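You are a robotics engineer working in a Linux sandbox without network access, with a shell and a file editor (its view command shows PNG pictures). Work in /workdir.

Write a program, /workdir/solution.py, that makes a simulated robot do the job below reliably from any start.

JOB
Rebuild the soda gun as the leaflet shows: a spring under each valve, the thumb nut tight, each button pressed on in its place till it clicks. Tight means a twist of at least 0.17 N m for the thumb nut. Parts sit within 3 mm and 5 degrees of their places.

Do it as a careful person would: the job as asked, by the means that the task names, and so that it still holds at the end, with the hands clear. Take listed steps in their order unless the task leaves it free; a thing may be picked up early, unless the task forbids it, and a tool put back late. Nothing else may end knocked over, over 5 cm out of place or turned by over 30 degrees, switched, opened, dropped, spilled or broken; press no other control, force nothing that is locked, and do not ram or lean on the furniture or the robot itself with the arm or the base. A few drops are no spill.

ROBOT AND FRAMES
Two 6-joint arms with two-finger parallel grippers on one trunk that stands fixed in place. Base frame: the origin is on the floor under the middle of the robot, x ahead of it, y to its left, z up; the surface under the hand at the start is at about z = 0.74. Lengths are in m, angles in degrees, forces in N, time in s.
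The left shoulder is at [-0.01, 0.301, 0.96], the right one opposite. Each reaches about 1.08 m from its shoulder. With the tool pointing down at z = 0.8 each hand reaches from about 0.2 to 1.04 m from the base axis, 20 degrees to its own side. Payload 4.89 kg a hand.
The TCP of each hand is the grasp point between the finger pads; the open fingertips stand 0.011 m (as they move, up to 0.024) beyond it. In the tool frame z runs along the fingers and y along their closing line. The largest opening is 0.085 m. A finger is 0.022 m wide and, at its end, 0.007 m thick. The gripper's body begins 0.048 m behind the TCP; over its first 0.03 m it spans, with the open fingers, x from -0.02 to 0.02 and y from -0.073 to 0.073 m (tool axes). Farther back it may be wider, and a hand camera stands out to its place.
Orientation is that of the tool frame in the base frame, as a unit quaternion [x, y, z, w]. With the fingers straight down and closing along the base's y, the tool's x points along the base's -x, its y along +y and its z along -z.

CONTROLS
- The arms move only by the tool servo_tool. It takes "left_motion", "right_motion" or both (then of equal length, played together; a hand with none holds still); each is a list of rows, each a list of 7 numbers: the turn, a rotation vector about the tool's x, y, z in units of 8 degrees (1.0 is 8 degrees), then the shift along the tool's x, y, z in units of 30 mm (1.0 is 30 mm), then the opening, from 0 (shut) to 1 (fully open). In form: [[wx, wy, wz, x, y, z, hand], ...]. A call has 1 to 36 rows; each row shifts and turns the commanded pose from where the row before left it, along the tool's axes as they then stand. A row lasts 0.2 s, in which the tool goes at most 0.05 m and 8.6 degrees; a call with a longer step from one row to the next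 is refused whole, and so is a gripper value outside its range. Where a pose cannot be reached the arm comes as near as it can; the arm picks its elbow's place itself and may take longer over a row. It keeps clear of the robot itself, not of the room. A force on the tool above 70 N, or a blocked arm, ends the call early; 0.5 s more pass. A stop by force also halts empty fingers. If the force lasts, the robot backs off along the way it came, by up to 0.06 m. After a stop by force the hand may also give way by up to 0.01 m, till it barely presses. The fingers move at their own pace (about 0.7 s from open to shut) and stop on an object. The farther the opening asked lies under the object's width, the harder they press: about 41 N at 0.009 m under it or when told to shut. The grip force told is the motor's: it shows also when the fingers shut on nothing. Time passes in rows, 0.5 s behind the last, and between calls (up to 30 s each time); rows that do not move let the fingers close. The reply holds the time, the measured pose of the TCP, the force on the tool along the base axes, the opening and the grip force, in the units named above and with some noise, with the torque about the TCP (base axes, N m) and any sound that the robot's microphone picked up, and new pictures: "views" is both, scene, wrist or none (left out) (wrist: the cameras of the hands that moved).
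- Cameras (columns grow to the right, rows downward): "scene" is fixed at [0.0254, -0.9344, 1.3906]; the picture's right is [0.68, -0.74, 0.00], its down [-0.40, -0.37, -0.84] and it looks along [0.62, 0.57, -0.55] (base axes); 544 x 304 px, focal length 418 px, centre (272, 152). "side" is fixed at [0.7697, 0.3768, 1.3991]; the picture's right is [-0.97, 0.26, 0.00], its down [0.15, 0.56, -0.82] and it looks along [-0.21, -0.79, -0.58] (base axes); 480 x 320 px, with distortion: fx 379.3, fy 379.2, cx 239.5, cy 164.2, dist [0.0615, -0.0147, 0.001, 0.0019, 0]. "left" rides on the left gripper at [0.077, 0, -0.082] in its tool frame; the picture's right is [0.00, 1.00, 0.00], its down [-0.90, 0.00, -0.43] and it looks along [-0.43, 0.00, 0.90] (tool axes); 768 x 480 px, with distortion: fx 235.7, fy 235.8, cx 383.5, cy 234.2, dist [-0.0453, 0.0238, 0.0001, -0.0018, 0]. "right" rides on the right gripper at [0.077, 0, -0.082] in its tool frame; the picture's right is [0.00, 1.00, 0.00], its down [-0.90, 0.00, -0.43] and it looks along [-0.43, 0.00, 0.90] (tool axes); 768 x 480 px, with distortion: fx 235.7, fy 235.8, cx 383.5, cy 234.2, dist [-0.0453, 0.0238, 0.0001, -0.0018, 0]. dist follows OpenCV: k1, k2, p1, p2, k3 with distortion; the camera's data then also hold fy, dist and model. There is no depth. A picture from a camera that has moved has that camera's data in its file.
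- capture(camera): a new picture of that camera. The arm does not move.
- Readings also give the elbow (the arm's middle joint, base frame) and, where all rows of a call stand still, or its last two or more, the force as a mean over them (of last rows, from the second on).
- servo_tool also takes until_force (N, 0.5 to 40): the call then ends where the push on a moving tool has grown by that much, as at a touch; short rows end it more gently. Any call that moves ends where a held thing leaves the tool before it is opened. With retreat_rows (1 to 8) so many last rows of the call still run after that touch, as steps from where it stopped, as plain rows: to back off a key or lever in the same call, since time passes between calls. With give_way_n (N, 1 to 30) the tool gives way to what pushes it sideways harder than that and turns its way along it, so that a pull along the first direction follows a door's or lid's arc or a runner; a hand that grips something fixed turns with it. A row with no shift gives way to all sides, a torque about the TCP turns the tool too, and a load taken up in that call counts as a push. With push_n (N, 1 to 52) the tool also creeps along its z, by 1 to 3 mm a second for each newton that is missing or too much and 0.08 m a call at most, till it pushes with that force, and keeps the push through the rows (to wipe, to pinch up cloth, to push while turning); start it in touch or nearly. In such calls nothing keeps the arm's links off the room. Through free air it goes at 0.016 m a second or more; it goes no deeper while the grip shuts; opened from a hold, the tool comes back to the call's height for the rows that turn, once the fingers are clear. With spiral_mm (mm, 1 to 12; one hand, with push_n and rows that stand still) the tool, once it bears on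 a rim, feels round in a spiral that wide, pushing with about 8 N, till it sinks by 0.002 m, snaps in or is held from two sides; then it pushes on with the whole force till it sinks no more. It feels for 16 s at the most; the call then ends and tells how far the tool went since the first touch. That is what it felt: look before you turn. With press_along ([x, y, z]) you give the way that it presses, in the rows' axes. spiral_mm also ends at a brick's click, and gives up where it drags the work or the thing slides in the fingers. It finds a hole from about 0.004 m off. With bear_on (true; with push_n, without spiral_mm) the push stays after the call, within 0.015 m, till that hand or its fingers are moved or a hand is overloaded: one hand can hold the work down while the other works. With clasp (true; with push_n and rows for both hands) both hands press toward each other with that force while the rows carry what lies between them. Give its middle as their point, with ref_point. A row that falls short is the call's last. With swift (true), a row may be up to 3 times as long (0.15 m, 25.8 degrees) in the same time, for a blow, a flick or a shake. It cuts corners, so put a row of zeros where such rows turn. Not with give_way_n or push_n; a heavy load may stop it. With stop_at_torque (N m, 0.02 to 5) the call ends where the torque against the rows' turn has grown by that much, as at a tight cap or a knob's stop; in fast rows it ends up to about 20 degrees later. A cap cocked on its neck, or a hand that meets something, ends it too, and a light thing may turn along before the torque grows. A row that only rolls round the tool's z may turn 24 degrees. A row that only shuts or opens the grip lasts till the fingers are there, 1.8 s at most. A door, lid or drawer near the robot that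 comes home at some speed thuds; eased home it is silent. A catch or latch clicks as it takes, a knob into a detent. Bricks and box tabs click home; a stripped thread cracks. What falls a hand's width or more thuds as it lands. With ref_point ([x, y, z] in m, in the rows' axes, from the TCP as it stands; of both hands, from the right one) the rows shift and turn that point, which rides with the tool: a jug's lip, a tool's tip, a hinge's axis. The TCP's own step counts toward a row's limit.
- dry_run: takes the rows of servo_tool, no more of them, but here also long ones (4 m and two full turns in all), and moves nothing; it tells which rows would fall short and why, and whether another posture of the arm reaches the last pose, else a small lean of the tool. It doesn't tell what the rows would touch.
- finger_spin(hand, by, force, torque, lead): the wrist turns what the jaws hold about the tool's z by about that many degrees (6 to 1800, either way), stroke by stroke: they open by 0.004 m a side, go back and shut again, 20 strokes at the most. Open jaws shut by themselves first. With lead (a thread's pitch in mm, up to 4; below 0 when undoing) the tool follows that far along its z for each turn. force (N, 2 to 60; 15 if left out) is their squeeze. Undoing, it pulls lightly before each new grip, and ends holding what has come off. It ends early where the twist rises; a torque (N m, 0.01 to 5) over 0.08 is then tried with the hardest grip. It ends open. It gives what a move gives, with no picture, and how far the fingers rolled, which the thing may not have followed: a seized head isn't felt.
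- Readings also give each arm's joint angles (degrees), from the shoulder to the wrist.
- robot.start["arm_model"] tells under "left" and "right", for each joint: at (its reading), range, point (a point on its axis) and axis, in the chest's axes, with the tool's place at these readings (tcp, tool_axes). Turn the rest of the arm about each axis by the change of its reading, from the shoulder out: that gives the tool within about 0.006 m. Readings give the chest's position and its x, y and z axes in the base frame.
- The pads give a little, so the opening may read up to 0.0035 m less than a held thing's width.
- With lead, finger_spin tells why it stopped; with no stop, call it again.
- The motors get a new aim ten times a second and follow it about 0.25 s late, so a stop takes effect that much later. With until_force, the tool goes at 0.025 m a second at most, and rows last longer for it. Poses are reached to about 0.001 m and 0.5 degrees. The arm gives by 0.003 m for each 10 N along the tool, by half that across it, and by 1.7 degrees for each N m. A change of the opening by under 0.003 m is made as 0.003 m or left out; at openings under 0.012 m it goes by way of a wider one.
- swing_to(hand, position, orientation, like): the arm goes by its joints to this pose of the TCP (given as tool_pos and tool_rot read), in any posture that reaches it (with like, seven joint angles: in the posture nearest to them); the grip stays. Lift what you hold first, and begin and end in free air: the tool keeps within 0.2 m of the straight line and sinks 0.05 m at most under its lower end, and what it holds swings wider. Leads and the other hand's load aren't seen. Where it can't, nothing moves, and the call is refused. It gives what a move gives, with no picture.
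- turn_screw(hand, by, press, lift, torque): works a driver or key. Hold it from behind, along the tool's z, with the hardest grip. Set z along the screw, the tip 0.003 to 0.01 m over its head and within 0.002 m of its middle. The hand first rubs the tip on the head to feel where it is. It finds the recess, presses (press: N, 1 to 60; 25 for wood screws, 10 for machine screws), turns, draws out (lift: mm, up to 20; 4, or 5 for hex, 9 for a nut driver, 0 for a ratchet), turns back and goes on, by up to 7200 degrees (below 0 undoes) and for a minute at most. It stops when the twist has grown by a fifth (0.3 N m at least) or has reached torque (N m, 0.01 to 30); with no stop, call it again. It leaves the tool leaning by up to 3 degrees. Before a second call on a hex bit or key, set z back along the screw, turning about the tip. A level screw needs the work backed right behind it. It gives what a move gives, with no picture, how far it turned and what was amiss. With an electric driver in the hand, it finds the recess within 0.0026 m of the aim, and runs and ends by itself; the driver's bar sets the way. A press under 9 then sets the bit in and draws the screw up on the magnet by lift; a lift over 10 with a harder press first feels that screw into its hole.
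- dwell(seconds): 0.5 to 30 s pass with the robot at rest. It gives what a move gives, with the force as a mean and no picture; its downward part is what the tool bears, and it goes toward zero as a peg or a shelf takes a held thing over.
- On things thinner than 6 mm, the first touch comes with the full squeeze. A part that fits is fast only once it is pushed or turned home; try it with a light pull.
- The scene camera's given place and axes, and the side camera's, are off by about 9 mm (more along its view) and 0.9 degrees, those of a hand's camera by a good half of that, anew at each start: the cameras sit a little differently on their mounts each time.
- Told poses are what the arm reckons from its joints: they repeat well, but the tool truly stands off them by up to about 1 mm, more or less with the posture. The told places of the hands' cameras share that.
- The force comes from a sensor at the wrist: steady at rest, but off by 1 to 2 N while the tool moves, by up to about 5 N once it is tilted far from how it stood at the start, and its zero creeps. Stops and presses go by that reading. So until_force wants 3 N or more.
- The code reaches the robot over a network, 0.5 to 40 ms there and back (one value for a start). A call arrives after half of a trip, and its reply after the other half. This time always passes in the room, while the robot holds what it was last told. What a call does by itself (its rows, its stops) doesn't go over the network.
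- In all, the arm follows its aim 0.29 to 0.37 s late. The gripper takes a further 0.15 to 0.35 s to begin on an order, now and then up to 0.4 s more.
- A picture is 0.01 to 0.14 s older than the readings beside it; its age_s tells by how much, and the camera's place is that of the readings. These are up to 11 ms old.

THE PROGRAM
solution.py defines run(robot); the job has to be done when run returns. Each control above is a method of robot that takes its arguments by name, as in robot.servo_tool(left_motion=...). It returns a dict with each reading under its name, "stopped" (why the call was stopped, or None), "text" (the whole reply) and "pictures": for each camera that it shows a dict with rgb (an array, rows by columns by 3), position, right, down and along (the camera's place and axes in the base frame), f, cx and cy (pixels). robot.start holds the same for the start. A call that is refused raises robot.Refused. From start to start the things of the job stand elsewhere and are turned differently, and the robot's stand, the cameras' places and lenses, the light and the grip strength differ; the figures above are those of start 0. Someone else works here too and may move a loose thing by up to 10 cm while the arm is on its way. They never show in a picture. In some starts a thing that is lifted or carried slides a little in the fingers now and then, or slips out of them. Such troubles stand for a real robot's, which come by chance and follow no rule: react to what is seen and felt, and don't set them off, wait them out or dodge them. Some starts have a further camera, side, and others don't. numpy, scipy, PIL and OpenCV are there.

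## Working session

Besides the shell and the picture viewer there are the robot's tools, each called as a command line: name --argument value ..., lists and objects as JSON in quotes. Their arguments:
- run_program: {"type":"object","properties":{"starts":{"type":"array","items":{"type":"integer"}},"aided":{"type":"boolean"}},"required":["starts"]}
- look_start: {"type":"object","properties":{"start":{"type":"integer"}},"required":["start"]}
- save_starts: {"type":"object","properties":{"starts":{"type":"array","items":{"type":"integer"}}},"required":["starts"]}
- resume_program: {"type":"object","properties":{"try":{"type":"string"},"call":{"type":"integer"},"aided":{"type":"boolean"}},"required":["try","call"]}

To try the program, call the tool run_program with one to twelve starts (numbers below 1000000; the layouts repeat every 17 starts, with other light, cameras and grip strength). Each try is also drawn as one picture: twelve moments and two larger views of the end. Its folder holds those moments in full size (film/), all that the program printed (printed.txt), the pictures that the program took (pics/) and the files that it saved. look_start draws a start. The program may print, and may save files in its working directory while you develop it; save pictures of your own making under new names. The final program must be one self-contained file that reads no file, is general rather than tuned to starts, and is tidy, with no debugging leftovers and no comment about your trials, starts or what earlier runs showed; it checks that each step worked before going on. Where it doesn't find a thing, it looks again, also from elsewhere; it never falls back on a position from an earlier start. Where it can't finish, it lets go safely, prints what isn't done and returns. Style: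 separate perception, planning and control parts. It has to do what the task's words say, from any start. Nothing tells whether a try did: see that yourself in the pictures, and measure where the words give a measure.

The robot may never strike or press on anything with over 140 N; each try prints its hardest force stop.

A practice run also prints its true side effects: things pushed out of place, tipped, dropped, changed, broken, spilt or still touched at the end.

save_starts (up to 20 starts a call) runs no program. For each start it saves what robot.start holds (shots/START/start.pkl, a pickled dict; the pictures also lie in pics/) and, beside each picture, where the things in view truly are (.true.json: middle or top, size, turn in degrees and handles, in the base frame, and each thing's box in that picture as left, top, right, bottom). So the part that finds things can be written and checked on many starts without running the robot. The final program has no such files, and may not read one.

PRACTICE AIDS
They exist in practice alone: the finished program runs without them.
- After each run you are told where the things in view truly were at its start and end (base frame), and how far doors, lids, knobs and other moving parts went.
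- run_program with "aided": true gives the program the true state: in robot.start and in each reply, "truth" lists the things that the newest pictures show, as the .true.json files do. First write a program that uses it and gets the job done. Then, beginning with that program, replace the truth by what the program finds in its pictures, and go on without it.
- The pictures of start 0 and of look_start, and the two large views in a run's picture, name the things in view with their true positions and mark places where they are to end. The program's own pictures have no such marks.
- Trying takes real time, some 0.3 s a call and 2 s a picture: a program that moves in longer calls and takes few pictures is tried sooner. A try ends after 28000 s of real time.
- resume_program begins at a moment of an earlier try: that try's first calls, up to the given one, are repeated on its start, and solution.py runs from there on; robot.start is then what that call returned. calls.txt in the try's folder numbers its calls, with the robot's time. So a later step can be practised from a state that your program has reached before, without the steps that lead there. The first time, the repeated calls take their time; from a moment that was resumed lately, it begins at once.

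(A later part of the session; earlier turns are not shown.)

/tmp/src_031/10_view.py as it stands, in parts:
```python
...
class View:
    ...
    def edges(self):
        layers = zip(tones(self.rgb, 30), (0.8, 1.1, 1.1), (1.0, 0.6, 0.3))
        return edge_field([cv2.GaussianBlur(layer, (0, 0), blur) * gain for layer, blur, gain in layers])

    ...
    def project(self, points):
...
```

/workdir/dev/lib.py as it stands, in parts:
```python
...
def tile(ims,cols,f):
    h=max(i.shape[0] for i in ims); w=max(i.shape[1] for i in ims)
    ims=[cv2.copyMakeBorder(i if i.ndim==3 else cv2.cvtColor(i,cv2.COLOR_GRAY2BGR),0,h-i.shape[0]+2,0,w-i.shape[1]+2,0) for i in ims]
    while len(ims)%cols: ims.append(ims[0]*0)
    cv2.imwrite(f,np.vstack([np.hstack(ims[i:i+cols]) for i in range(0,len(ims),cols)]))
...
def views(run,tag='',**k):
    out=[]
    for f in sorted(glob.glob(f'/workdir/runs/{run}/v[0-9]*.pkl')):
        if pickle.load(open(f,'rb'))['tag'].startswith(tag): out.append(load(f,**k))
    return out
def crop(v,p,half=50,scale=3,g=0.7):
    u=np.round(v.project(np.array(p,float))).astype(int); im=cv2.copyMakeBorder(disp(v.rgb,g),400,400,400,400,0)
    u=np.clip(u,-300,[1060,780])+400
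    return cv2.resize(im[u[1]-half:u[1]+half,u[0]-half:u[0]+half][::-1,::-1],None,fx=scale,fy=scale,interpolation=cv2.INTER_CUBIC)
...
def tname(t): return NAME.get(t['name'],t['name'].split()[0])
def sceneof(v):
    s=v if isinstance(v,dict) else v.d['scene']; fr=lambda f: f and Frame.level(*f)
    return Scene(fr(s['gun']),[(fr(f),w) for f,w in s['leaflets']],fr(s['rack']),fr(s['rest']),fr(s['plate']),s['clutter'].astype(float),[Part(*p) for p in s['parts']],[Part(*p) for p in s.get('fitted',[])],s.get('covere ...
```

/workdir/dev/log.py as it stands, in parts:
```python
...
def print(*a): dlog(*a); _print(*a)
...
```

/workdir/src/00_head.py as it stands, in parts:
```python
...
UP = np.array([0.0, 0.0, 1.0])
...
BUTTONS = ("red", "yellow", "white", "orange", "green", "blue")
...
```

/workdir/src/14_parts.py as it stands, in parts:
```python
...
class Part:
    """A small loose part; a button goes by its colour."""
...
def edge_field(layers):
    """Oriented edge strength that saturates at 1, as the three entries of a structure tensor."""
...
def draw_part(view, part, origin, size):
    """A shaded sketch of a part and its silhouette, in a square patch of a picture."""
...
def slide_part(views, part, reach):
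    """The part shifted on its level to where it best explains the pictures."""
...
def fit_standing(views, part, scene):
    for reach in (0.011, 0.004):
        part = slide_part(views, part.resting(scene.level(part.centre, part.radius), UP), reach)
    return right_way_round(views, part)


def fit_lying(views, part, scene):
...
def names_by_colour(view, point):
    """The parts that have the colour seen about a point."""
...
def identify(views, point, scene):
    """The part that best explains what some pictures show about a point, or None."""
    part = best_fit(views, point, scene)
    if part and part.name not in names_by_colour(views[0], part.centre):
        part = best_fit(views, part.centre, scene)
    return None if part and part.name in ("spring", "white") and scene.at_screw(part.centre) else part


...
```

```bash
cd /workdir; sed -n 270,530p src/40_job.py; cat dev/log.py; cat dev/lib.py; cat dev/z9.py
```

```text
            self.scene.note(part)
        else:
            self.scene.plate = Frame(there.pose.R @ held.R, there.pose.world(held.p))


class Assembler:
    """The steps of the leaflet."""

    def __init__(self, robot):
        self.hands = Handler(robot)
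        self.arm = self.hands.arm
        self.todo = list(STEPS)
        self.tries = Counter()

    scene = property(lambda self: self.hands.scene)
    gun = property(lambda self: self.hands.scene.gun)

    def work(self):
        self.hands.explore()
        while self.todo:
            step = name, bore = self.todo[0]
            self.tries[step] += 1
            if self.tries[step] > 12:
                raise Unfinished(f"the {name} would not go in place")
            try:
                self.recover()
                if step in self.todo and self.fit(name, bore):
                    self.todo.remove(step)
                    if name in ("spring", "spool") and name not in dict(self.todo):
                        self.check_bores(name)
                        if name in dict(self.todo):
                            self.search_gun(name)
                if not self.hands.held:
                    self.check_buttons()
            except Setback:
                self.arm.back_off()

    # ---- checking and recovering ----
    def look_at_gun(self):
        self.arm.opening = PLATE_WIDTH
        return self.hands.look_at(self.gun.world([0.01, 0.0, 0.0]), self.gun.yaw, 0.045)

    def check_bores(self, name):
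        """See which bores hold a spring, or a spool, with more looks at surprises, and put the steps right."""
        view = self.look_at_gun()
        empty = []
        for k, bore in enumerate(BORES):
            holds = bore_holds(view, self.gun, bore, name)
            if holds == ((name, k) in self.todo):
                looks = (self.hands.look_at(self.gun.world(bore), spin, slant=8) for spin in (-90, 0, 90))
                holds = any(bore_holds(look, self.gun, bore, name) for look in looks)
            if not holds:
                empty.append((name, k))
        self.todo = empty + [step for step in self.todo if step[0] != name]
        if name == "spool":
            self.scene.fitted = [self.seated(name, bore) for k, bore in enumerate(BORES) if (name, k) not in empty]

    def check_buttons(self):
        """Press the fitted buttons once more if a catch was heard to let go, and put the steps right."""
        for _ in range(4):
            if not self.arm.popped:
                return
            self.arm.popped = False
            for bore, name in enumerate(BUTTONS):
                if (name, bore) not in self.todo and not self.check_button(name, bore):
                    self.todo.insert(0, (name, bore))
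        raise Unfinished("a button keeps coming off its stem")

    def check_button(self, name, bore):
        """See and feel whether a button is on its stem, and press it hard; if it is astray, note where."""
        scene, button = self.scene, self.seated(name, BORES[bore])
        scene.fitted = [part for part in scene.fitted if part.name != name]
        seen = self.look_for(name)
        if seen and not self.stands_at(seen, BORES[bore]):
            scene.note(seen)
        elif self.press_button(bore, force=33.0):
            scene.fitted.append(button)
        return button in scene.fitted

    def seated(self, name, place):
        """A part as it stands when it is fitted at a place of the gun."""
        part = Part(name, self.gun.world(place), score=1.0)
        return part.resting(self.gun.p[2] + (STEM_TOP - part.length if name == "spool" else PLATE_SEAT), UP)

    def stands_at(self, part, place):
        return part.upright and np.linalg.norm((self.gun.local(part.centre) - place)[:2]) < 0.004

    def recover(self):
        """Deal with what a failed try has left: a thing still in the hand, or one that fell."""
        hands, held, step = self.hands, self.hands.held, self.todo[0]
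        if held is None:
            return
        if self.arm.holding:
            self.rise()
            return hands.put_away()
        hands.held = None
        self.arm.back_off()
        if np.linalg.norm((self.arm.pose.p - self.gun.p)[:2]) > 0.2:
            return
        name = held.name if isinstance(held, Part) else "plate"
        if name == step[0] and name in BUTTONS:
            if self.check_button(*step):
                self.todo.remove(step)
            return
        if name == step[0] and name in ("spring", "spool"):
            self.check_bores(name)
        self.search_gun(name)

    def look_for(self, name):
        """The part of some name that is on top of the gun and not in a bore, or None."""
        views = [self.look_at_gun()] + self.hands.look_round(self.gun.world([0.01, 0.0, 0.0]), self.gun.yaw + 45, 0.03)
        return spot_on_gun(views, self.scene, name)

    def search_gun(self, name):
        """Note a thing that fell, if it has come to rest on top of the gun."""
        if name == "plate":
            self.scene.plate = find_plate([self.look_at_gun()], [], (self.gun.p[2] + STEM_TOP, self.gun.p[2]))
        elif loose := self.look_for(name):
            self.scene.note(loose)

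    # ---- fitting ----
    def fit(self, name, bore):
        """One step; False if it has to be tried again."""
        if name == "plate":
            return self.hands.fetch_plate() and self.fit_plate()
        self.hands.fetch(name)
        if name == "nut":
            return self.fit_nut()
        return self.fit_button(name, bore) if name in BUTTONS else self.fit_valve_part(name, bore)

    def rise(self):
        self.arm.rise_to(self.gun.p[2] + 0.075)

    def contact_pose(self, place):
        """The pose in which the held thing's foot, or the plate's underside, is at a place of the gun."""
        held, point = self.hands.held, self.gun.world(place)
        if isinstance(held, Part):
            foot, spin, step = held.along(0.0), self.gun.yaw, 180
        else:
            foot, step = held.world(-UP * PLATE_THICKNESS), 360
            spin = self.gun.yaw - bearing(Pose(np.zeros(3)).R @ held.R[:, 0])
        spin = reachable_spin(point + UP * 0.06, spin, step, self.arm.pose.spin)
        return Pose(point - Pose(np.zeros(3), spin).world(foot), spin)

    def hover(self, place):
        self.hands.travel(self.contact_pose([*place[:2], GUN_FITTINGS[1][2] + 0.012]))

    def enter(self, place, depth, least, spiral=4):
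        """Lower the held thing by up to `depth` past its first contact at a place; True if it went the `least` way.

        If it stays on the rim, the hand feels round for the way in, up to `spiral` millimetres away.
        """
        self.hover(place)
        contact = self.contact_pose(place)
        self.arm.probe(contact.moved(-UP * depth), slow=depth + 0.005)
        if spiral and contact.p[2] - self.arm.position[2] < least:
            self.arm.feel_for_hole(spiral)
        return contact.p[2] - self.arm.position[2] >= least

    def touch(self, place):
        """Set the shut fingertips on what stands at a place of the gun; returns its height over the top face."""
        self.arm.opening = 0.0
        point = self.gun.world(place)
        spin = reachable_spin(point + UP * 0.06, self.gun.yaw, 90, self.arm.pose.spin)
        self.hands.travel(Pose(point + UP * (fingertip(0.0) + 0.045), spin))
        self.arm.grip(0.0)
        self.arm.probe(Pose(point + UP * (fingertip(0.0) + 0.014), spin), slow=0.016)
        return self.arm.position[2] - fingertip(0.0) - self.gun.p[2]

    def fit_valve_part(self, name, bore):
        depth, least = (0.0065, 0.004) if name == "spring" else (0.0155, 0.006)
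        if not self.enter(BORES[bore], depth, least, spiral=5):
            return False
        self.hands.let_go(0.008)
        self.rise()
        if name == "spool":
            self.scene.fitted.append(self.seated(name, BORES[bore]))
        return True

    def fit_plate(self):
        hands, place = self.hands, UP * STEM_TOP
        self.hover(place)
        view = self.arm.look()
        if seen := refit_plate(view, Frame(view.tool.R @ hands.held.R, view.tool.world(hands.held.p))):
            hands.held = Frame(view.tool.R.T @ seen.R, view.tool.local(seen.p))
        if not self.enter(place, 0.018, 0.006):
            return False
        hands.let_go(0.012)
        self.rise()
        self.scene.covered = True
        return True

    def fit_nut(self):
        if not self.enter(STUD + UP * STUD_HEIGHT, 2 * NUT_ENTRY, 0.003, spiral=5):
            return False
        self.hands.held = None
        tight = any(self.arm.screw(1800, torque) for torque in (0.28, 0.28, 0.28, 0.23, 0.2))
        self.rise()
        height = self.touch(STUD)
        self.rise()
        if tight and abs(height - NUT_TOP) < 0.003:
            self.scene.fitted.append(self.seated("nut", STUD))
            return True
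        if seen := self.look_for("nut"):
            if self.stands_at(seen, STUD):
                raise Unfinished("the thumb nut does not come tight on the plate")
            self.scene.note(seen)
        return False

    def fit_button(self, name, bore):
        """Set a button on its stem and press it from above; pressed in the grip, it would take the fingers too deep.

        The stem gives way under a feeling hand, so a button that misses it is rather grasped anew.
        """
        clicks, spiral = self.arm.clicks, 3 if self.tries[name, bore] > 3 else 0
        if not self.enter(BORES[bore] + UP * STEM_TOP, 0.012, 0.005, spiral) and self.arm.clicks == clicks:
            return False
        self.hands.let_go(0.005)
        self.rise()
        self.press_button(bore, force=20.0)
        if self.arm.clicks == clicks:
            return self.check_button(name, bore)
        self.scene.fitted.append(self.seated(name, BORES[bore]))
        return True

    def press_button(self, bore, force):
        """Press on a stem with the shut fingertips; True if there is a click, or a button as low as a fitted one."""
        clicks, height = self.arm.clicks, self.touch(BORES[bore])
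        if height > BUTTON_TOP - 0.003:
            self.arm.probe(self.arm.pose.moved(-UP * 0.018), slow=0.018, force=force, step=0.001)
        self.rise()
        return self.arm.clicks > clicks or abs(height - BUTTON_TOP) < 0.003

    def leave(self):
        """Set down what is still held and take the hand away from the work."""
        with suppress(Unfinished, Setback, self.hands.robot.Refused):
            if self.arm.holding:
                self.recover()
        with suppress(Setback, self.hands.robot.Refused):
            self.hands.held = None
            self.arm.grip(min(self.arm.width + 0.008, MAX_OPENING))
            self.arm.rise_to(TABLE_Z + 0.17)
            if self.scene:
                self.hands.travel(Pose([self.gun.p[0] - 0.2, self.gun.p[1], TABLE_Z + 0.26]))


def run(robot):
    assembler = Assembler(robot)
    try:
        assembler.work()
    except (Unfinished, Setback, robot.Refused) as reason:
        left = ", ".join(f"{name} button" if name in BUTTONS else name if bore is None else f"{name} {bore + 1}"
                         for name, bore in assembler.todo)
        print(f"Stopped: {reason}. Not done: {left}.")
    assembler.leave()

# ---- dev logging ----
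import pickle as _pk, time as _tm, sys as _sys, traceback as _tb
np.set_printoptions(precision=4,suppress=True,linewidth=220)
_logf=open('log.txt','a'); _print=print
def dlog(*a): _print(*a,file=_logf,flush=True)
def print(*a): dlog(*a); _print(*a)
LIMIT=[2200,7]
class _Spy:
    def __init__(s,robot):
        s.r=robot; s.start=robot.start; s.Refused=robot.Refused; s.n=0; s.last=robot.start; s.tag=''; s.truth=None
    def __getattr__(s,name):
        f=getattr(s.r,name)
        def call(**kw):
            if s.last['clock']>LIMIT[0] or _A and _A[0].hands.surveys>LIMIT[1]: raise RuntimeError('dev limit')
            rep=f(**kw); s.n+=1; s.truth=rep.get('truth')
            if 'right_tool_pos' in rep:
                s.last=rep
                o={k:v for k,v in kw.items() if 'motion' not in k and k not in('like','orientation','hand','position')}
                dlog('  #%d %s%s %s t%.1f p%s F%s w%.4f f%.0f'%(s.n,name[:5],len(kw.get('right_motion',[])) or '',o or '',rep['clock'],rep['right_tool_pos'],rep['right_wrist_force'],rep['right_width'],rep['right_finger_force']),
                  {k:v for k,v in rep.items() if v is not None and k not in('text','pictures','clock','truth','chest position','chest axes') and not k.startswith(('left','right','stopped in'))} or '')
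                first=rep['text'].split('\n')[0]
                if not first.startswith('clock') and not rep['stopped']: dlog('     TEXT',first[:400])
            return rep
        return call
_look=Arm.look
def _logged(self,*a,**k):
    v=_look(self,*a,**k); r=self.robot
    f=_sys._getframe(1); tag=f.f_code.co_name
    while tag in('look_at','look_and_centre','look_round','<listcomp>','look_at_gun','g'): f=f.f_back; tag=f.f_code.co_name
    if tag=='inspect': p=f.f_locals['part']; tag+=' %s %.4f %.4f %.4f'%(p.name,*p.centre)
    dlog('  #%d look %s'%(r.n,tag))
    pic=dict(v.picture); pic['rgb']=cv2.imencode('.png',np.asarray(pic['rgb'],np.uint8))[1]
    _pk.dump(dict(picture=pic,width=v.opening,cal=(self.calibration.offset,self.calibration.mount,self.calibration.white),tag=tag,truth=r.truth,reading={k:x for k,x in r.last.items() if k not in('pictures','text')},pose=(self.pose.p,self.pose.spin,self.pose.pitch),scene=_dump_scene()),open('v%04d.pkl'%r.n,'wb'))
    return v
Arm.look=_logged
_A=[]
def _dump_scene():
    s=_A and _A[0].hands.scene
    if not s: return None
    fr=lambda f: f and (f.p,f.yaw)
    return dict(gun=fr(s.gun),leaflets=[(fr(f),w) for f,w in s.leaflets],rack=fr(s.rack),rest=fr(s.rest),plate=fr(s.plate),clutter=s.clutter.astype(np.float32),parts=[(p.name,p.centre,p.axis,p.score) for p in s.parts],fitted=[(p.name,p.centre,p.axis,p.score) for p in s.fitted],covered=s.covered)
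def _show(x):
    if isinstance(x,Part): return '%s%s%s %.2f'%(x.name,x.centre,'' if x.upright else ' axis%s'%x.axis.round(2),x.score)
    if isinstance(x,Grasp): return 'Grasp(%s w%.3f turn%.0f)'%(_show(x.pose),x.width,x.turn)
    if isinstance(x,Pose): return '%s s%.0f p%.0f'%(x.p,x.spin,x.pitch)
    if isinstance(x,Frame): return '%s y%.1f'%(x.p,x.yaw)
    if isinstance(x,(tuple,list)): return '('+', '.join(_show(y) for y in x[:8])+')'
    if isinstance(x,float): return '%.4f'%x
    if isinstance(x,np.ndarray) and x.size>8 or isinstance(x,(View,Scene,Handler,Assembler,Arm)): return '.'
    return str(x)
def _trace(owner,name,args=True):
    f=globals()[name] if owner is None else getattr(owner,name)
    def g(*a,**k):
        t=_tm.process_time()
        try: r=f(*a,**k)
        except Exception as e:
            dlog('EXC',name,type(e).__name__,e); raise
        dlog('>',name,_show(a) if args else '','->',_show(r),'%.1fs'%(_tm.process_time()-t)); return r
    if owner is None: globals()[name]=g
    else: setattr(owner,name,g)
for _n in('inspect','pick','fetch_plate','put_away','make_room','survey'): _trace(Handler,_n)
for _n in ['fit','enter','touch','press_button','check_bores','search_gun','check_button']: _trace(Assembler,_n,_n in('fit','search_gun'))
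for _n in('spot_on_gun','bore_signs','plan_grasp','plan_plate_grasp','find_plate','refit_plate','calibrate','find_rack','find_leaflets'): _trace(None,_n,False)
_init=Assembler.__init__
def _init2(self,robot): _init(self,robot); _A.append(self)
Assembler.__init__=_init2
_run=run
def run(robot):
    spy=_Spy(robot); t=_tm.time()
    try: _run(spy)
    except Exception: print(_tb.format_exc()[-900:])
    dlog('END calls %d clock %.0f real %.0f cpu %.0f'%(spy.n,spy.last['clock'],_tm.time()-t,_tm.process_time()))
import glob,os,sys,pickle,json
exec(''.join(open(f).read() for f in sorted(glob.glob('/workdir/src/[0-9]*.py'))))
np.set_printoptions(precision=4,suppress=True,linewidth=200)
def startview(s,side='right'):
    d=pickle.load(open(f'/workdir/shots/{s}/start.pkl','rb'))
    return View(d['pictures'][side],0.085,Calibration())
def truth(s):
    th={}
    for f in glob.glob(f'/workdir/shots/{s%17}/pics/*.true.json'):
        for t in json.load(open(f))['things']: th[(t['name'],tuple(t['centre']))]=t
    return [th[k] for k in sorted(th)]
def disp(im,g=0.7): return (255*(np.clip(im,0,255)/255.)**g).astype(np.uint8)[...,::-1].copy()
def tile(ims,cols,f):
    h=max(i.shape[0] for i in ims); w=max(i.shape[1] for i in ims)
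    ims=[cv2.copyMakeBorder(i if i.ndim==3 else cv2.cvtColor(i,cv2.COLOR_GRAY2BGR),0,h-i.shape[0]+2,0,w-i.shape[1]+2,0) for i in ims]
    while len(ims)%cols: ims.append(ims[0]*0)
    cv2.imwrite(f,np.vstack([np.hstack(ims[i:i+cols]) for i in range(0,len(ims),cols)]))
def load(f,cal=None):
    d=pickle.load(open(f,'rb')); p=dict(d['picture']); p['rgb']=cv2.imdecode(p['rgb'],1)
    v=View(p,d['width'],cal or (Calibration(*d['cal']) if 'cal' in d else Calibration(d['offset'],d['correction']))); v.d=d; v.tag=d['tag']; v.name=f
    return v
def views(run,tag='',**k):
    out=[]
    for f in sorted(glob.glob(f'/workdir/runs/{run}/v[0-9]*.pkl')):
        if pickle.load(open(f,'rb'))['tag'].startswith(tag): out.append(load(f,**k))
    return out
def crop(v,p,half=50,scale=3,g=0.7):
    u=np.round(v.project(np.array(p,float))).astype(int); im=cv2.copyMakeBorder(disp(v.rgb,g),400,400,400,400,0)
    u=np.clip(u,-300,[1060,780])+400
    return cv2.resize(im[u[1]-half:u[1]+half,u[0]-half:u[0]+half][::-1,::-1],None,fx=scale,fy=scale,interpolation=cv2.INTER_CUBIC)
RUNS=sorted(r for r in os.listdir('/workdir/runs') if r.startswith(('013','014')))
def calviews(run,tag):
    off,c,gp,gy=pickle.load(open(f'/workdir/runs/{run}/cal2.pkl','rb'))
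    cal=Calibration(off,c); gun=Frame.level(gp,gy)
    cal.white=white_balance(views(run,'cal',cal=cal)[:1],gun)
    return views(run,tag,cal=cal),gun
def runtruth(run):
    out=[]
    for f in sorted(glob.glob(f'/workdir/runs/{run}/v[0-9]*.pkl')):
        for t in pickle.load(open(f,'rb')).get('truth') or []:
            if not any(o['name']==t['name'] and np.linalg.norm(np.array(o['centre'])-t['centre'])<0.006 for o in out): out.append(t)
    return out
def runscene(run):
    lf,rk,pl=pickle.load(open(f'/workdir/runs/{run}/scene.pkl','rb'))
    return [(Frame.level(p,y),w) for p,y,w in lf],Frame.level(*rk),Frame.level(*pl)
NAME={'valve spring':'spring','valve spool':'spool','thumb nut':'nut'}
def tname(t): return NAME.get(t['name'],t['name'].split()[0])
def sceneof(v):
    s=v if isinstance(v,dict) else v.d['scene']; fr=lambda f: f and Frame.level(*f)
    return Scene(fr(s['gun']),[(fr(f),w) for f,w in s['leaflets']],fr(s['rack']),fr(s['rest']),fr(s['plate']),s['clutter'].astype(float),[Part(*p) for p in s['parts']],[Part(*p) for p in s.get('fitted',[])],s.get('covered',False))
exec(open('/workdir/dev/lib.py').read())
ims=[]
for run,n in(('031_start5100',391),('031_start5104',442)):
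    vs=[v for v in views(run) if int(v.name[-8:-4])>=n][:5]; sc=sceneof(vs[-1]); P=sc.gun.world([-0.026,0.014,0.008])
    grid=level_grid(sc.gun.world([0.075,0,0.008]),0.126,0.002)
    resp,seen=fuse(vs,grid,[],lambda view: view.sample(grid, roundness(view, grid[0,0,2])))
    peaks=(resp==ndi.maximum_filter(resp,9))&(resp>0.1)
    for pt,r in zip(grid[peaks],resp[peaks]):
        if np.linalg.norm(pt-P)<0.015:
            near=sorted(showing(vs,pt),key=lambda v:np.linalg.norm(v.camera.p-pt))[:3]
            print(sc.gun.local(pt),r,[names_by_colour(v,pt) for v in near],[glints(v,pt) for v in near],identify(near,pt,sc))
    print('direct',identify(vs,P,sc))
    ims+=[crop(v,P,60,3) for v in vs]
tile(ims,5,'/tmp/a.png')
```

```bash
cd /workdir; grep -n "inspect\|survey\|^>.*pick\|INJ\|DROP" runs/033_start1027/log.txt | tail -60 | cut -c1-200; cat dev/x8.py | head -80
```

```text
716:  #624 look survey
718:  #626 look survey
720:  #628 look survey
722:  #630 look survey
724:  #632 look survey
726:  #634 look survey
728:  #636 look survey
730:  #638 look survey
732:  #640 look survey
735:  #643 look survey
737:  #645 look survey
739:  #647 look survey
741:  #649 look survey
742:> survey (.) -> None 29.6s
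744:  #651 look inspect white 0.7253 -0.3352 0.7480
745:> inspect (., white[ 0.7253 -0.3352  0.748 ] axis[-0.99  0.1  -0.  ] 0.50) -> None 2.2s
748:  #654 look survey
750:  #656 look survey
752:  #658 look survey
754:  #660 look survey
756:  #662 look survey
758:  #664 look survey
760:  #666 look survey
762:  #668 look survey
764:  #670 look survey
766:  #672 look survey
768:  #674 look survey
770:  #676 look survey
772:  #678 look survey
774:  #680 look survey
776:  #682 look survey
777:> survey (.) -> None 29.6s
779:  #684 look inspect white 0.8776 -0.3376 0.7530
780:> inspect (., white[ 0.8776 -0.3376  0.753 ] axis[ 0.12 -0.99 -0.  ] 0.48) -> None 1.7s
783:  #687 look inspect white 0.6484 0.0369 0.7470
785:  #689 look inspect white 0.6484 0.0369 0.7470
787:  #691 look inspect white 0.6484 0.0369 0.7470
789:  #693 look inspect white 0.6484 0.0369 0.7470
791:  #695 look inspect white 0.6484 0.0369 0.7470
792:> inspect (., white[0.6484 0.0369 0.747 ] 0.55) -> None 10.3s
794:  #697 look inspect white 0.8760 -0.2106 0.7530
796:  #699 look inspect white 0.8760 -0.2106 0.7530
798:  #701 look inspect white 0.8760 -0.2106 0.7530
800:  #703 look inspect white 0.8760 -0.2106 0.7530
802:  #705 look inspect white 0.8760 -0.2106 0.7530
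803:> inspect (., white[ 0.876  -0.2106  0.753 ] axis[1.   0.05 0.  ] 0.51) -> None 6.7s
805:  #707 look inspect white 0.4982 -0.1190 0.7470
807:  #709 look inspect white 0.4982 -0.1190 0.7470
809:  #711 look inspect white 0.4982 -0.1190 0.7470
811:  #713 look inspect white 0.4982 -0.1190 0.7470
814:  #716 look inspect white 0.4982 -0.1190 0.7470
815:> inspect (., white[ 0.4982 -0.119   0.747 ] 0.73) -> None 4.6s
817:  #718 look inspect white 0.4282 -0.1275 0.7470
818:> inspect (., white[ 0.4282 -0.1275  0.747 ] 0.52) -> None 0.9s
820:  #720 look inspect white 0.8750 -0.1978 0.7530
822:  #722 look inspect white 0.8750 -0.1978 0.7530
824:  #724 look inspect white 0.8750 -0.1978 0.7530
826:  #726 look inspect white 0.8750 -0.1978 0.7530
828:EXC inspect RuntimeError dev limit
842:    if s.last['clock']>LIMIT[0] or _A and _A[0].hands.surveys>LIMIT[1]: raise RuntimeError('dev limit')
def _run(robot):
    global MOST_SURVEYS
    MOST_SURVEYS=99; LIMIT[:]=[1750,12]
    rng=np.random.default_rng(int(np.asarray(robot.start['pictures']['right']['rgb']).sum()))
    A=Assembler(robot); H=A.hands; arm=A.arm; H.explore(); sc=H.scene; g=sc.gun; A.todo=[('plate',None)]
    free=list(rng.permutation(['red','orange','green','blue','yellow','nut']))
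    def anyname(): return str(rng.choice(['spring','spool',free.pop()]))
    trials=[(str(rng.choice(['spring','spool'])),'plate'),(anyname(),'handle'),(anyname(),'foot')]
    trials=[trials[k] for k in rng.permutation(3)]+[('plate','fit')]
    late=[(str(free.pop()),'rest'),('white',str(rng.choice(['head','handle','rest'])))]
    trials+=[late[k] for k in rng.permutation(2)]
    def fetch(name):
        for _ in range(4):
            try:
                A.recover(); H.fetch(name); return True
            except Setback: arm.back_off()
            except Unfinished as e: dlog('UNF',e); return False
    for name,where in trials:
        if robot.last['clock']>1150: break
        if name=='plate':
            for _ in range(3):
                try:
                    A.recover()
                    if A.fit('plate',None): break
                except Setback: arm.back_off()
            continue
        if where=='plate' and not sc.plate or not fetch(name): continue
        u=rng.uniform
        if where=='handle': P=g.world([u(0.10,0.18),u(-0.006,0.006),u(0.008,0.025)])
        if where=='head': P=g.world([u(-0.035,0.04),u(-0.015,0.015),u(0.02,0.03)])
        if where=='foot': P=g.world([u(0.085,0.14),rng.choice([-1,1])*u(0.029,0.035),0.012])
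        if where=='plate': P=sc.plate.world([u(-0.025,0.055),u(-0.012,0.012),u(0.01,0.04)])
        if where=='rest': P=sc.rest.world([u(-0.005,0.035),u(-0.006,0.006),u(0.0,0.03)])
        try:
            for dz in (0,0.02,0.04,0.06,0.08):
                pose=Pose(P+UP*(dz+0.025),reachable_spin(P+UP*0.03,g.yaw,90,arm.pose.spin))
                if clearance(pose,hand_boxes(0.04),sc.obstacles())>0.005: break
            H.travel(pose); arm.grip(H.grasp.width+0.01)
        except Setback: arm.back_off(); continue
        t0=robot.last['clock']; s0=H.surveys; keep=list(H.troubles)
        H.troubles+=[p.centre for p in sc.parts if p.name==name and p.doubt<0.6 and not sc.misleading(p.centre)]*5
        arm.rise_to(arm.pose.p[2]+0.02); arm.look()
        near=[(t['name'],g.local(t['centre']).round(3),t['centre']) for t in robot.truth or [] if name in t['name'] and np.linalg.norm((np.array(t['centre'])-P)[:2])<0.08]
        dlog('DROP',name,where,'#%d'%robot.n,g.local(P),near)
        ok=fetch(name); H.troubles=keep
        print('TRIAL',name,where,ok,'t%.0f surveys %d'%(robot.last['clock']-t0,H.surveys-s0))
        if ok:
            try: H.put_away()
            except Setback: arm.back_off()
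    A.leave()
```

```bash
cd /workdir; grep -n "^>\|DROP" runs/033_start1027/log.txt | grep -n -i "white" | cut -c1-200 | head -40
cat > dev/w1.py <<'E'
exec(open('/workdir/dev/lib.py').read())
run='033_start1027'
vs=views(run,'inspect white 0.498')
print([v.name[-9:] for v in vs])
ims=[]
P=np.array([0.4982,-0.119,0.747])
for k in range(0,len(vs),5):
    w=vs[k:k+5]; sc=sceneof(w[0])
    print([names_by_colour(v,P) for v in w], identify(w[:1],P,sc), identify(w,P,sc))
    print([t for t in w[0].d['truth'] if 'white' in t['name']][:1])
    ims+=[crop(v,P,40,3) for v in w]
tile(ims[:15],5,'/tmp/a.png')
E
python3 dev/w1.py
```

```text
46:292:> inspect (., white[ 0.5803 -0.1202  0.747 ] 0.72) -> white[ 0.5801 -0.1198  0.747 ] 0.70 1.3s
48:298:> pick (., white[ 0.5801 -0.1198  0.747 ] 0.70) -> True 0.1s
49:303:DROP white rest #251 [-0.1591  0.0348 -0.0554] [('white push button', array([-0.163,  0.007, -0.074]), [0.847, -0.056, 0.751])]
51:316:> search_gun (., white) -> None 4.2s
53:348:> inspect (., white[ 0.8462 -0.0553  0.7495] axis[-0. -0. -1.] 0.83) -> white[ 0.8461 -0.0556  0.7495] axis[-0. -0. -1.] 0.62 3.5s
55:354:> pick (., white[ 0.8461 -0.0556  0.7495] axis[-0. -0. -1.] 0.62) -> True 0.7s
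57:371:> inspect (., white[ 0.4992 -0.1191  0.748 ] axis[-0.94  0.34 -0.  ] 0.62) -> white[ 0.5032 -0.1208  0.748 ] axis[-0.96  0.29  0.  ] 0.58 4.4s
59:377:> pick (., white[ 0.5032 -0.1208  0.748 ] axis[-0.96  0.29  0.  ] 0.58) -> True 0.2s
61:395:> inspect (., white[ 0.4992 -0.1191  0.747 ] 0.58) -> None 4.9s
63:439:> inspect (., white[ 0.4987 -0.1189  0.747 ] 0.73) -> None 5.2s
64:442:> inspect (., white[ 0.5757 -0.1291  0.748 ] axis[-0.22  0.97  0.  ] 0.51) -> None 1.3s
66:486:> inspect (., white[ 0.8708 -0.2155  0.753 ] axis[0.99 0.1  0.  ] 0.57) -> None 6.6s
67:497:> inspect (., white[0.629  0.0372 0.747 ] 0.56) -> None 4.1s
68:508:> inspect (., white[ 0.4981 -0.1191  0.747 ] 0.73) -> None 4.5s
69:520:> inspect (., white[ 0.8744 -0.2004  0.753 ] axis[0.99 0.1  0.  ] 0.51) -> white[ 0.8753 -0.1958  0.753 ] axis[1. 0. 0.] 0.46 5.9s
71:522:> pick (., white[ 0.8753 -0.1958  0.753 ] axis[1. 0. 0.] 0.46) -> None 17.2s
73:524:> make_room (., white[ 0.8753 -0.1958  0.753 ] axis[1. 0. 0.] 0.46) -> False 17.4s
75:556:> inspect (., white[0.6488 0.0369 0.748 ] axis[ 0.02 -1.   -0.  ] 0.56) -> None 4.7s
77:601:> inspect (., white[ 0.7258 -0.0956  0.748 ] axis[1. 0. 0.] 0.52) -> None 3.7s
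78:604:> inspect (., white[ 0.8842 -0.3137  0.748 ] axis[-0.92  0.39  0.  ] 0.48) -> None 2.3s
80:648:> inspect (., white[ 0.8777 -0.3568  0.752 ] 0.50) -> None 5.4s
81:659:> inspect (., white[0.6287 0.0374 0.747 ] 0.57) -> None 6.5s
82:670:> inspect (., white[ 0.4983 -0.1193  0.747 ] 0.74) -> None 4.6s
83:673:> inspect (., white[ 0.4295 -0.1276  0.747 ] 0.52) -> None 0.9s
84:685:> inspect (., white[ 0.8766 -0.211   0.753 ] axis[1.   0.05 0.  ] 0.51) -> white[ 0.8753 -0.196   0.753 ] axis[1. 0. 0.] 0.46 5.9s
86:687:> pick (., white[ 0.8753 -0.196   0.753 ] axis[1. 0. 0.] 0.46) -> None 18.6s
88:689:> make_room (., white[ 0.8753 -0.196   0.753 ] axis[1. 0. 0.] 0.46) -> False 18.5s
91:745:> inspect (., white[ 0.7253 -0.3352  0.748 ] axis[-0.99  0.1  -0.  ] 0.50) -> None 2.2s
93:780:> inspect (., white[ 0.8776 -0.3376  0.753 ] axis[ 0.12 -0.99 -0.  ] 0.48) -> None 1.7s
94:792:> inspect (., white[0.6484 0.0369 0.747 ] 0.55) -> None 10.3s
95:803:> inspect (., white[ 0.876  -0.2106  0.753 ] axis[1.   0.05 0.  ] 0.51) -> None 6.7s
96:815:> inspect (., white[ 0.4982 -0.119   0.747 ] 0.73) -> None 4.6s
97:818:> inspect (., white[ 0.4282 -0.1275  0.747 ] 0.52) -> None 0.9s
['v0365.pkl', 'v0367.pkl', 'v0369.pkl', 'v0371.pkl', 'v0373.pkl', 'v0429.pkl', 'v0431.pkl', 'v0433.pkl', 'v0435.pkl', 'v0437.pkl', 'v0577.pkl', 'v0579.pkl', 'v0581.pkl', 'v0583.pkl', 'v0585.pkl', 'v0707.pkl', 'v0709.pkl', 'v0711.pkl', 'v0713.pkl', 'v0716.pkl']
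[['spring', 'white'], ['spring', 'white'], ['spring', 'white'], ['spring', 'white'], ['spring', 'white']] Part(name='white', centre=array([ 0.4975, -0.1192,  0.747 ]), axis=array([0., 0., 1.]), score=0.685513436794281) Part(name='white', centre=array([ 0.4981, -0.1191,  0.748 ]), axis=array([-0.0175,  0.9998,  0.    ]), score=0.4293479461996871)
[{'name': 'white push button', 'centre': [0.499, -0.119, 0.747], 'size': [0.016, 0.016, 0.014], 'yaw': -3.0, 'tilt': 0, 'foot_top_z': [0.74, 0.754]}]
[['spring', 'white'], ['spring', 'white'], ['spring', 'white'], ['spring', 'white'], ['spring', 'white']] Part(name='white', centre=array([ 0.4987, -0.1188,  0.747 ]), axis=array([0., 0., 1.]), score=0.7597590088844299) Part(name='white', centre=array([ 0.4983, -0.119 ,  0.748 ]), axis=array([-0.0175,  0.9998,  0.    ]), score=0.43116224283702853)
[{'name': 'white push button', 'centre': [0.499, -0.119, 0.747], 'size': [0.016, 0.016, 0.014], 'yaw': -3.0, 'tilt': 0, 'foot_top_z': [0.74, 0.754]}]
[['spring', 'white'], ['spring', 'white'], ['spring', 'white'], ['spring', 'white'], ['spring', 'white']] Part(name='white', centre=array([ 0.4983, -0.1187,  0.747 ]), axis=array([0., 0., 1.]), score=0.72892165184021) Part(name='white', centre=array([ 0.4983, -0.1189,  0.748 ]), axis=array([-0.0175,  0.9998,  0.    ]), score=0.43867359472286854)
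[{'name': 'white push button', 'centre': [0.499, -0.119, 0.747], 'size': [0.016, 0.016, 0.014], 'yaw': -3.0, 'tilt': 0, 'foot_top_z': [0.74, 0.754]}]
[['spring', 'white'], ['spring', 'white'], ['spring', 'white'], ['spring', 'white'], ['spring', 'white']] Part(name='white', centre=array([ 0.4984, -0.1187,  0.747 ]), axis=array([0., 0., 1.]), score=0.7179297208786011) Part(name='white', centre=array([ 0.4982, -0.1191,  0.748 ]), axis=array([0.9986, 0.0523, 0.    ]), score=0.4155221673368954)
[{'name': 'white push button', 'centre': [0.499, -0.119, 0.747], 'size': [0.016, 0.016, 0.014], 'yaw': -3.0, 'tilt': 0, 'foot_top_z': [0.74, 0.754]}]
```

View /tmp/a.png

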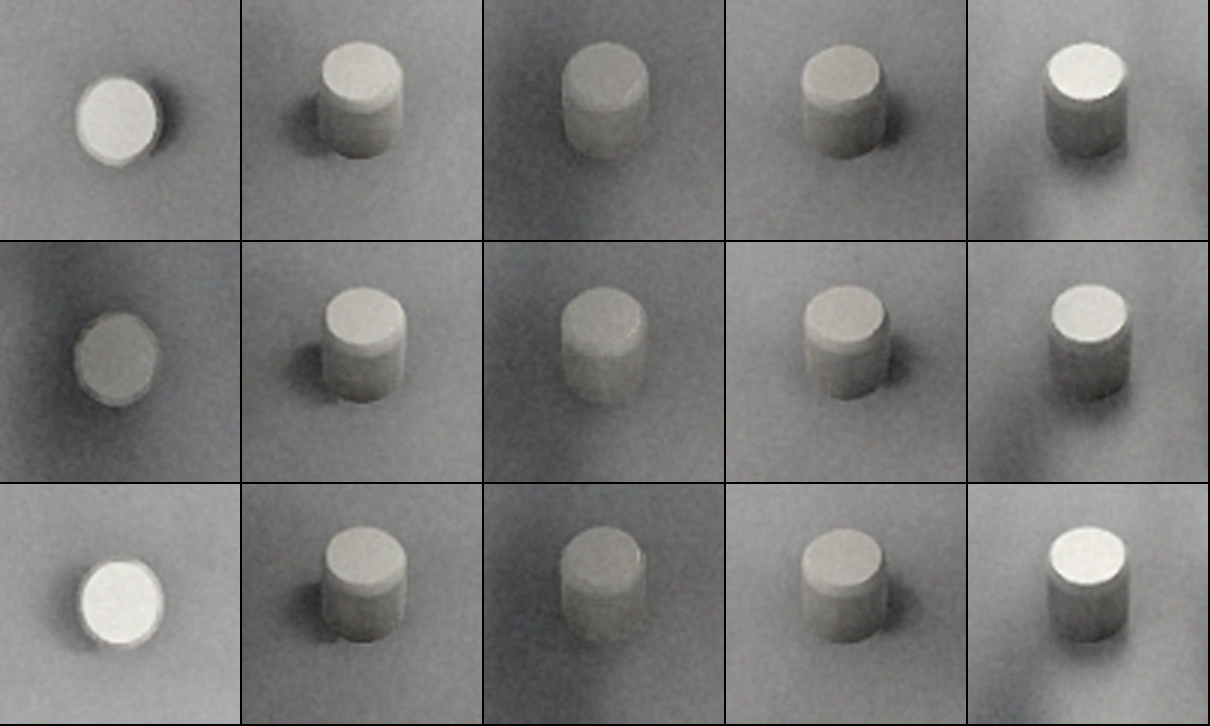

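```bash
cd /workdir; cat > dev/w2.py <<'E'
exec(open('/workdir/dev/lib.py').read())
run='033_start1027'
vs=views(run,'inspect white 0.498')
P=np.array([0.4982,-0.119,0.747])
w=vs[:5]; sc=sceneof(w[0])
st=fit_standing(w,Part('white',P),sc); print(st)
print([round(slide_part([v],st,0.004).score,2) for v in w],[slide_part([v],st,0.004).centre for v in w])
print(fit_lying(w,Part('white',P),sc))
print(fit_standing(w,Part('spring',P),sc))
ims=[]
for v in w:
    e=v.edges[...,0]+v.edges[...,1]
    u=np.round(v.project(P)).astype(int)
    ims.append(cv2.resize((e[u[1]-40:u[1]+40,u[0]-40:u[0]+40][::-1,::-1]*255).astype(np.uint8),None,fx=3,fy=3))
for v in w:
    u=np.round(v.project(P)).astype(int)
    sk,si=draw_part(v,st,u-40,80); t=edge_field([sk]); e=t[...,0]+t[...,1]
    ims.append(cv2.resize((e[::-1,::-1]*255).astype(np.uint8),None,fx=3,fy=3))
tile(ims,5,'/tmp/a.png')
E
python3 dev/w2.py
```

```text
Part(name='white', centre=array([ 0.4979, -0.1212,  0.747 ]), axis=array([0., 0., 1.]), score=0.39735201920620455)
[0.69, 0.56, 0.69, 0.51, 0.59] [array([ 0.4975, -0.1192,  0.747 ]), array([ 0.4942, -0.1188,  0.747 ]), array([ 0.4975, -0.1225,  0.747 ]), array([ 0.5019, -0.1185,  0.747 ]), array([ 0.4985, -0.1172,  0.747 ])]
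Part(name='white', centre=array([ 0.498 , -0.1192,  0.748 ]), axis=array([-0.0175,  0.9998,  0.    ]), score=0.4292443176084394)
Part(name='spring', centre=array([ 0.4991, -0.1233,  0.748 ]), axis=array([0., 0., 1.]), score=0.4109159498540944)
```

View /tmp/a.png

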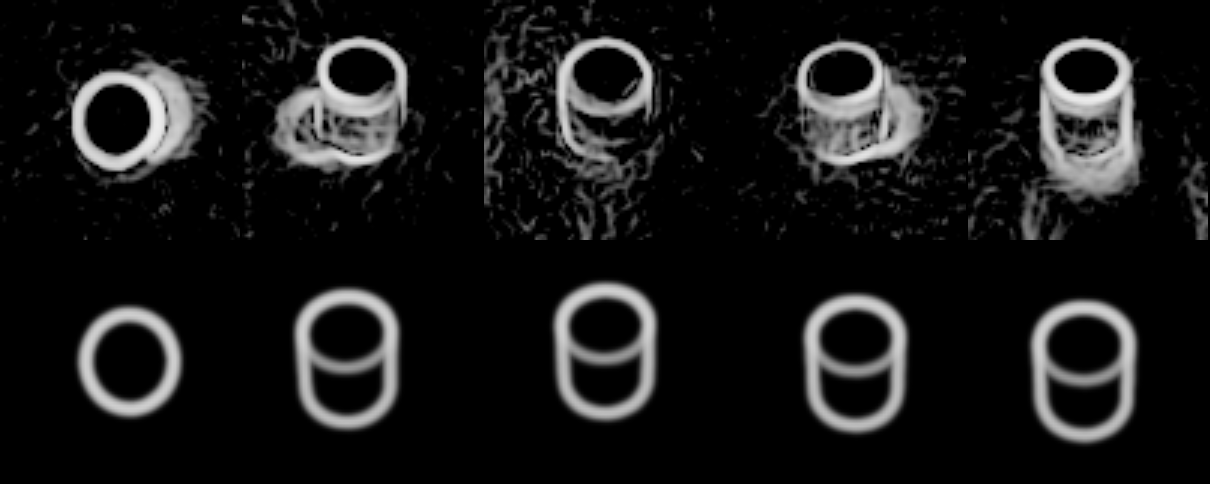

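```bash
cd /workdir; cat > dev/w3.py <<'E'
exec(open('/workdir/dev/lib.py').read())
import re
def groups(run):
    vs=views(run,'inspect'); out=[]
    for v in vs:
        if out and out[-1][0].tag==v.tag and len(out[-1])<5: out[-1].append(v)
        else: out.append([v])
    return [g for g in out if len(g)==5]
for run in sys.argv[1:]:
  for w in groups(run):
    name=w[0].tag.split()[1]; P=np.array(list(map(float,w[0].tag.split()[2:])))
    tr=[t for v in w for t in v.d['truth'] or [] if tname(t)==name and np.linalg.norm(np.array(t['centre'])-P)<0.008]
    if name not in BUTTONS: continue
    if not tr or tr[0]['tilt']>10: continue
    P=np.array(tr[0]['centre'])
    print(run,w[0].name[-9:],name,P,[round(slide_part(w,Part(name,P+UP*dz),0.004).score,2) for dz in np.arange(-0.006,0.0061,0.001)],flush=True)
E
python3 dev/w3.py $(ls runs | grep ^033) 2>&1 | cut -c1-200
```

```text
033_start1020 v0465.pkl white [ 0.685 -0.42   0.83 ] [0.53, 0.56, 0.61, 0.67, 0.72, 0.73, 0.71, 0.67, 0.61, 0.55, 0.5, 0.47, 0.44]
033_start1021 v0359.pkl white [ 0.681 -0.217  0.838] [0.43, 0.46, 0.5, 0.54, 0.58, 0.58, 0.56, 0.52, 0.48, 0.44, 0.41, 0.39, 0.37]
033_start1024 v0328.pkl red [ 0.779 -0.013  0.751] [0.58, 0.64, 0.7, 0.73, 0.74, 0.71, 0.65, 0.58, 0.5, 0.45, 0.41, 0.38, 0.37]
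033_start1024 v0457.pkl white [ 0.721 -0.568  0.747] [0.47, 0.52, 0.58, 0.63, 0.64, 0.6, 0.54, 0.48, 0.43, 0.39, 0.35, 0.32, 0.31]
033_start1025 v0353.pkl white [ 0.786 -0.383  0.83 ] [0.52, 0.57, 0.62, 0.68, 0.72, 0.73, 0.71, 0.66, 0.6, 0.56, 0.52, 0.5, 0.48]
033_start1027 v0322.pkl white [ 0.499 -0.119  0.747] [0.35, 0.34, 0.34, 0.35, 0.36, 0.37, 0.4, 0.45, 0.52, 0.57, 0.58, 0.55, 0.5]
033_start1027 v0365.pkl white [ 0.499 -0.119  0.747] [0.36, 0.35, 0.35, 0.35, 0.36, 0.38, 0.4, 0.45, 0.52, 0.57, 0.59, 0.56, 0.5]
033_start1027 v0429.pkl white [ 0.499 -0.119  0.747] [0.35, 0.35, 0.36, 0.36, 0.36, 0.37, 0.4, 0.46, 0.53, 0.58, 0.6, 0.57, 0.51]
033_start1027 v0577.pkl white [ 0.499 -0.119  0.747] [0.34, 0.34, 0.34, 0.35, 0.36, 0.37, 0.39, 0.45, 0.51, 0.56, 0.58, 0.56, 0.5]
033_start1027 v0707.pkl white [ 0.499 -0.119  0.747] [0.34, 0.34, 0.34, 0.34, 0.35, 0.36, 0.39, 0.45, 0.51, 0.56, 0.58, 0.56, 0.5]
033_start1032 v0473.pkl white [ 0.776 -0.014  0.751] [0.48, 0.53, 0.6, 0.67, 0.72, 0.74, 0.72, 0.66, 0.59, 0.53, 0.48, 0.45, 0.42]
033_start1033 v0320.pkl white [ 0.59  -0.539  0.747] [0.38, 0.41, 0.47, 0.55, 0.61, 0.62, 0.58, 0.52, 0.45, 0.39, 0.35, 0.32, 0.3]
033_start1033 v0350.pkl white [ 0.893 -0.435  0.83 ] [0.48, 0.52, 0.59, 0.66, 0.71, 0.71, 0.68, 0.61, 0.53, 0.47, 0.43, 0.4, 0.38]
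033_start1033 v0380.pkl yellow [ 0.531 -0.218  0.747] [0.52, 0.58, 0.65, 0.72, 0.77, 0.78, 0.75, 0.68, 0.6, 0.52, 0.45, 0.41, 0.38]
033_start1033 v0451.pkl yellow [ 0.916 -0.177  0.766] [0.6, 0.65, 0.7, 0.75, 0.77, 0.76, 0.72, 0.67, 0.61, 0.55, 0.51, 0.47, 0.45]
033_start1035 v0310.pkl white [ 0.741 -0.324  0.83 ] [0.52, 0.56, 0.61, 0.67, 0.71, 0.72, 0.7, 0.65, 0.59, 0.53, 0.48, 0.45, 0.44]
```

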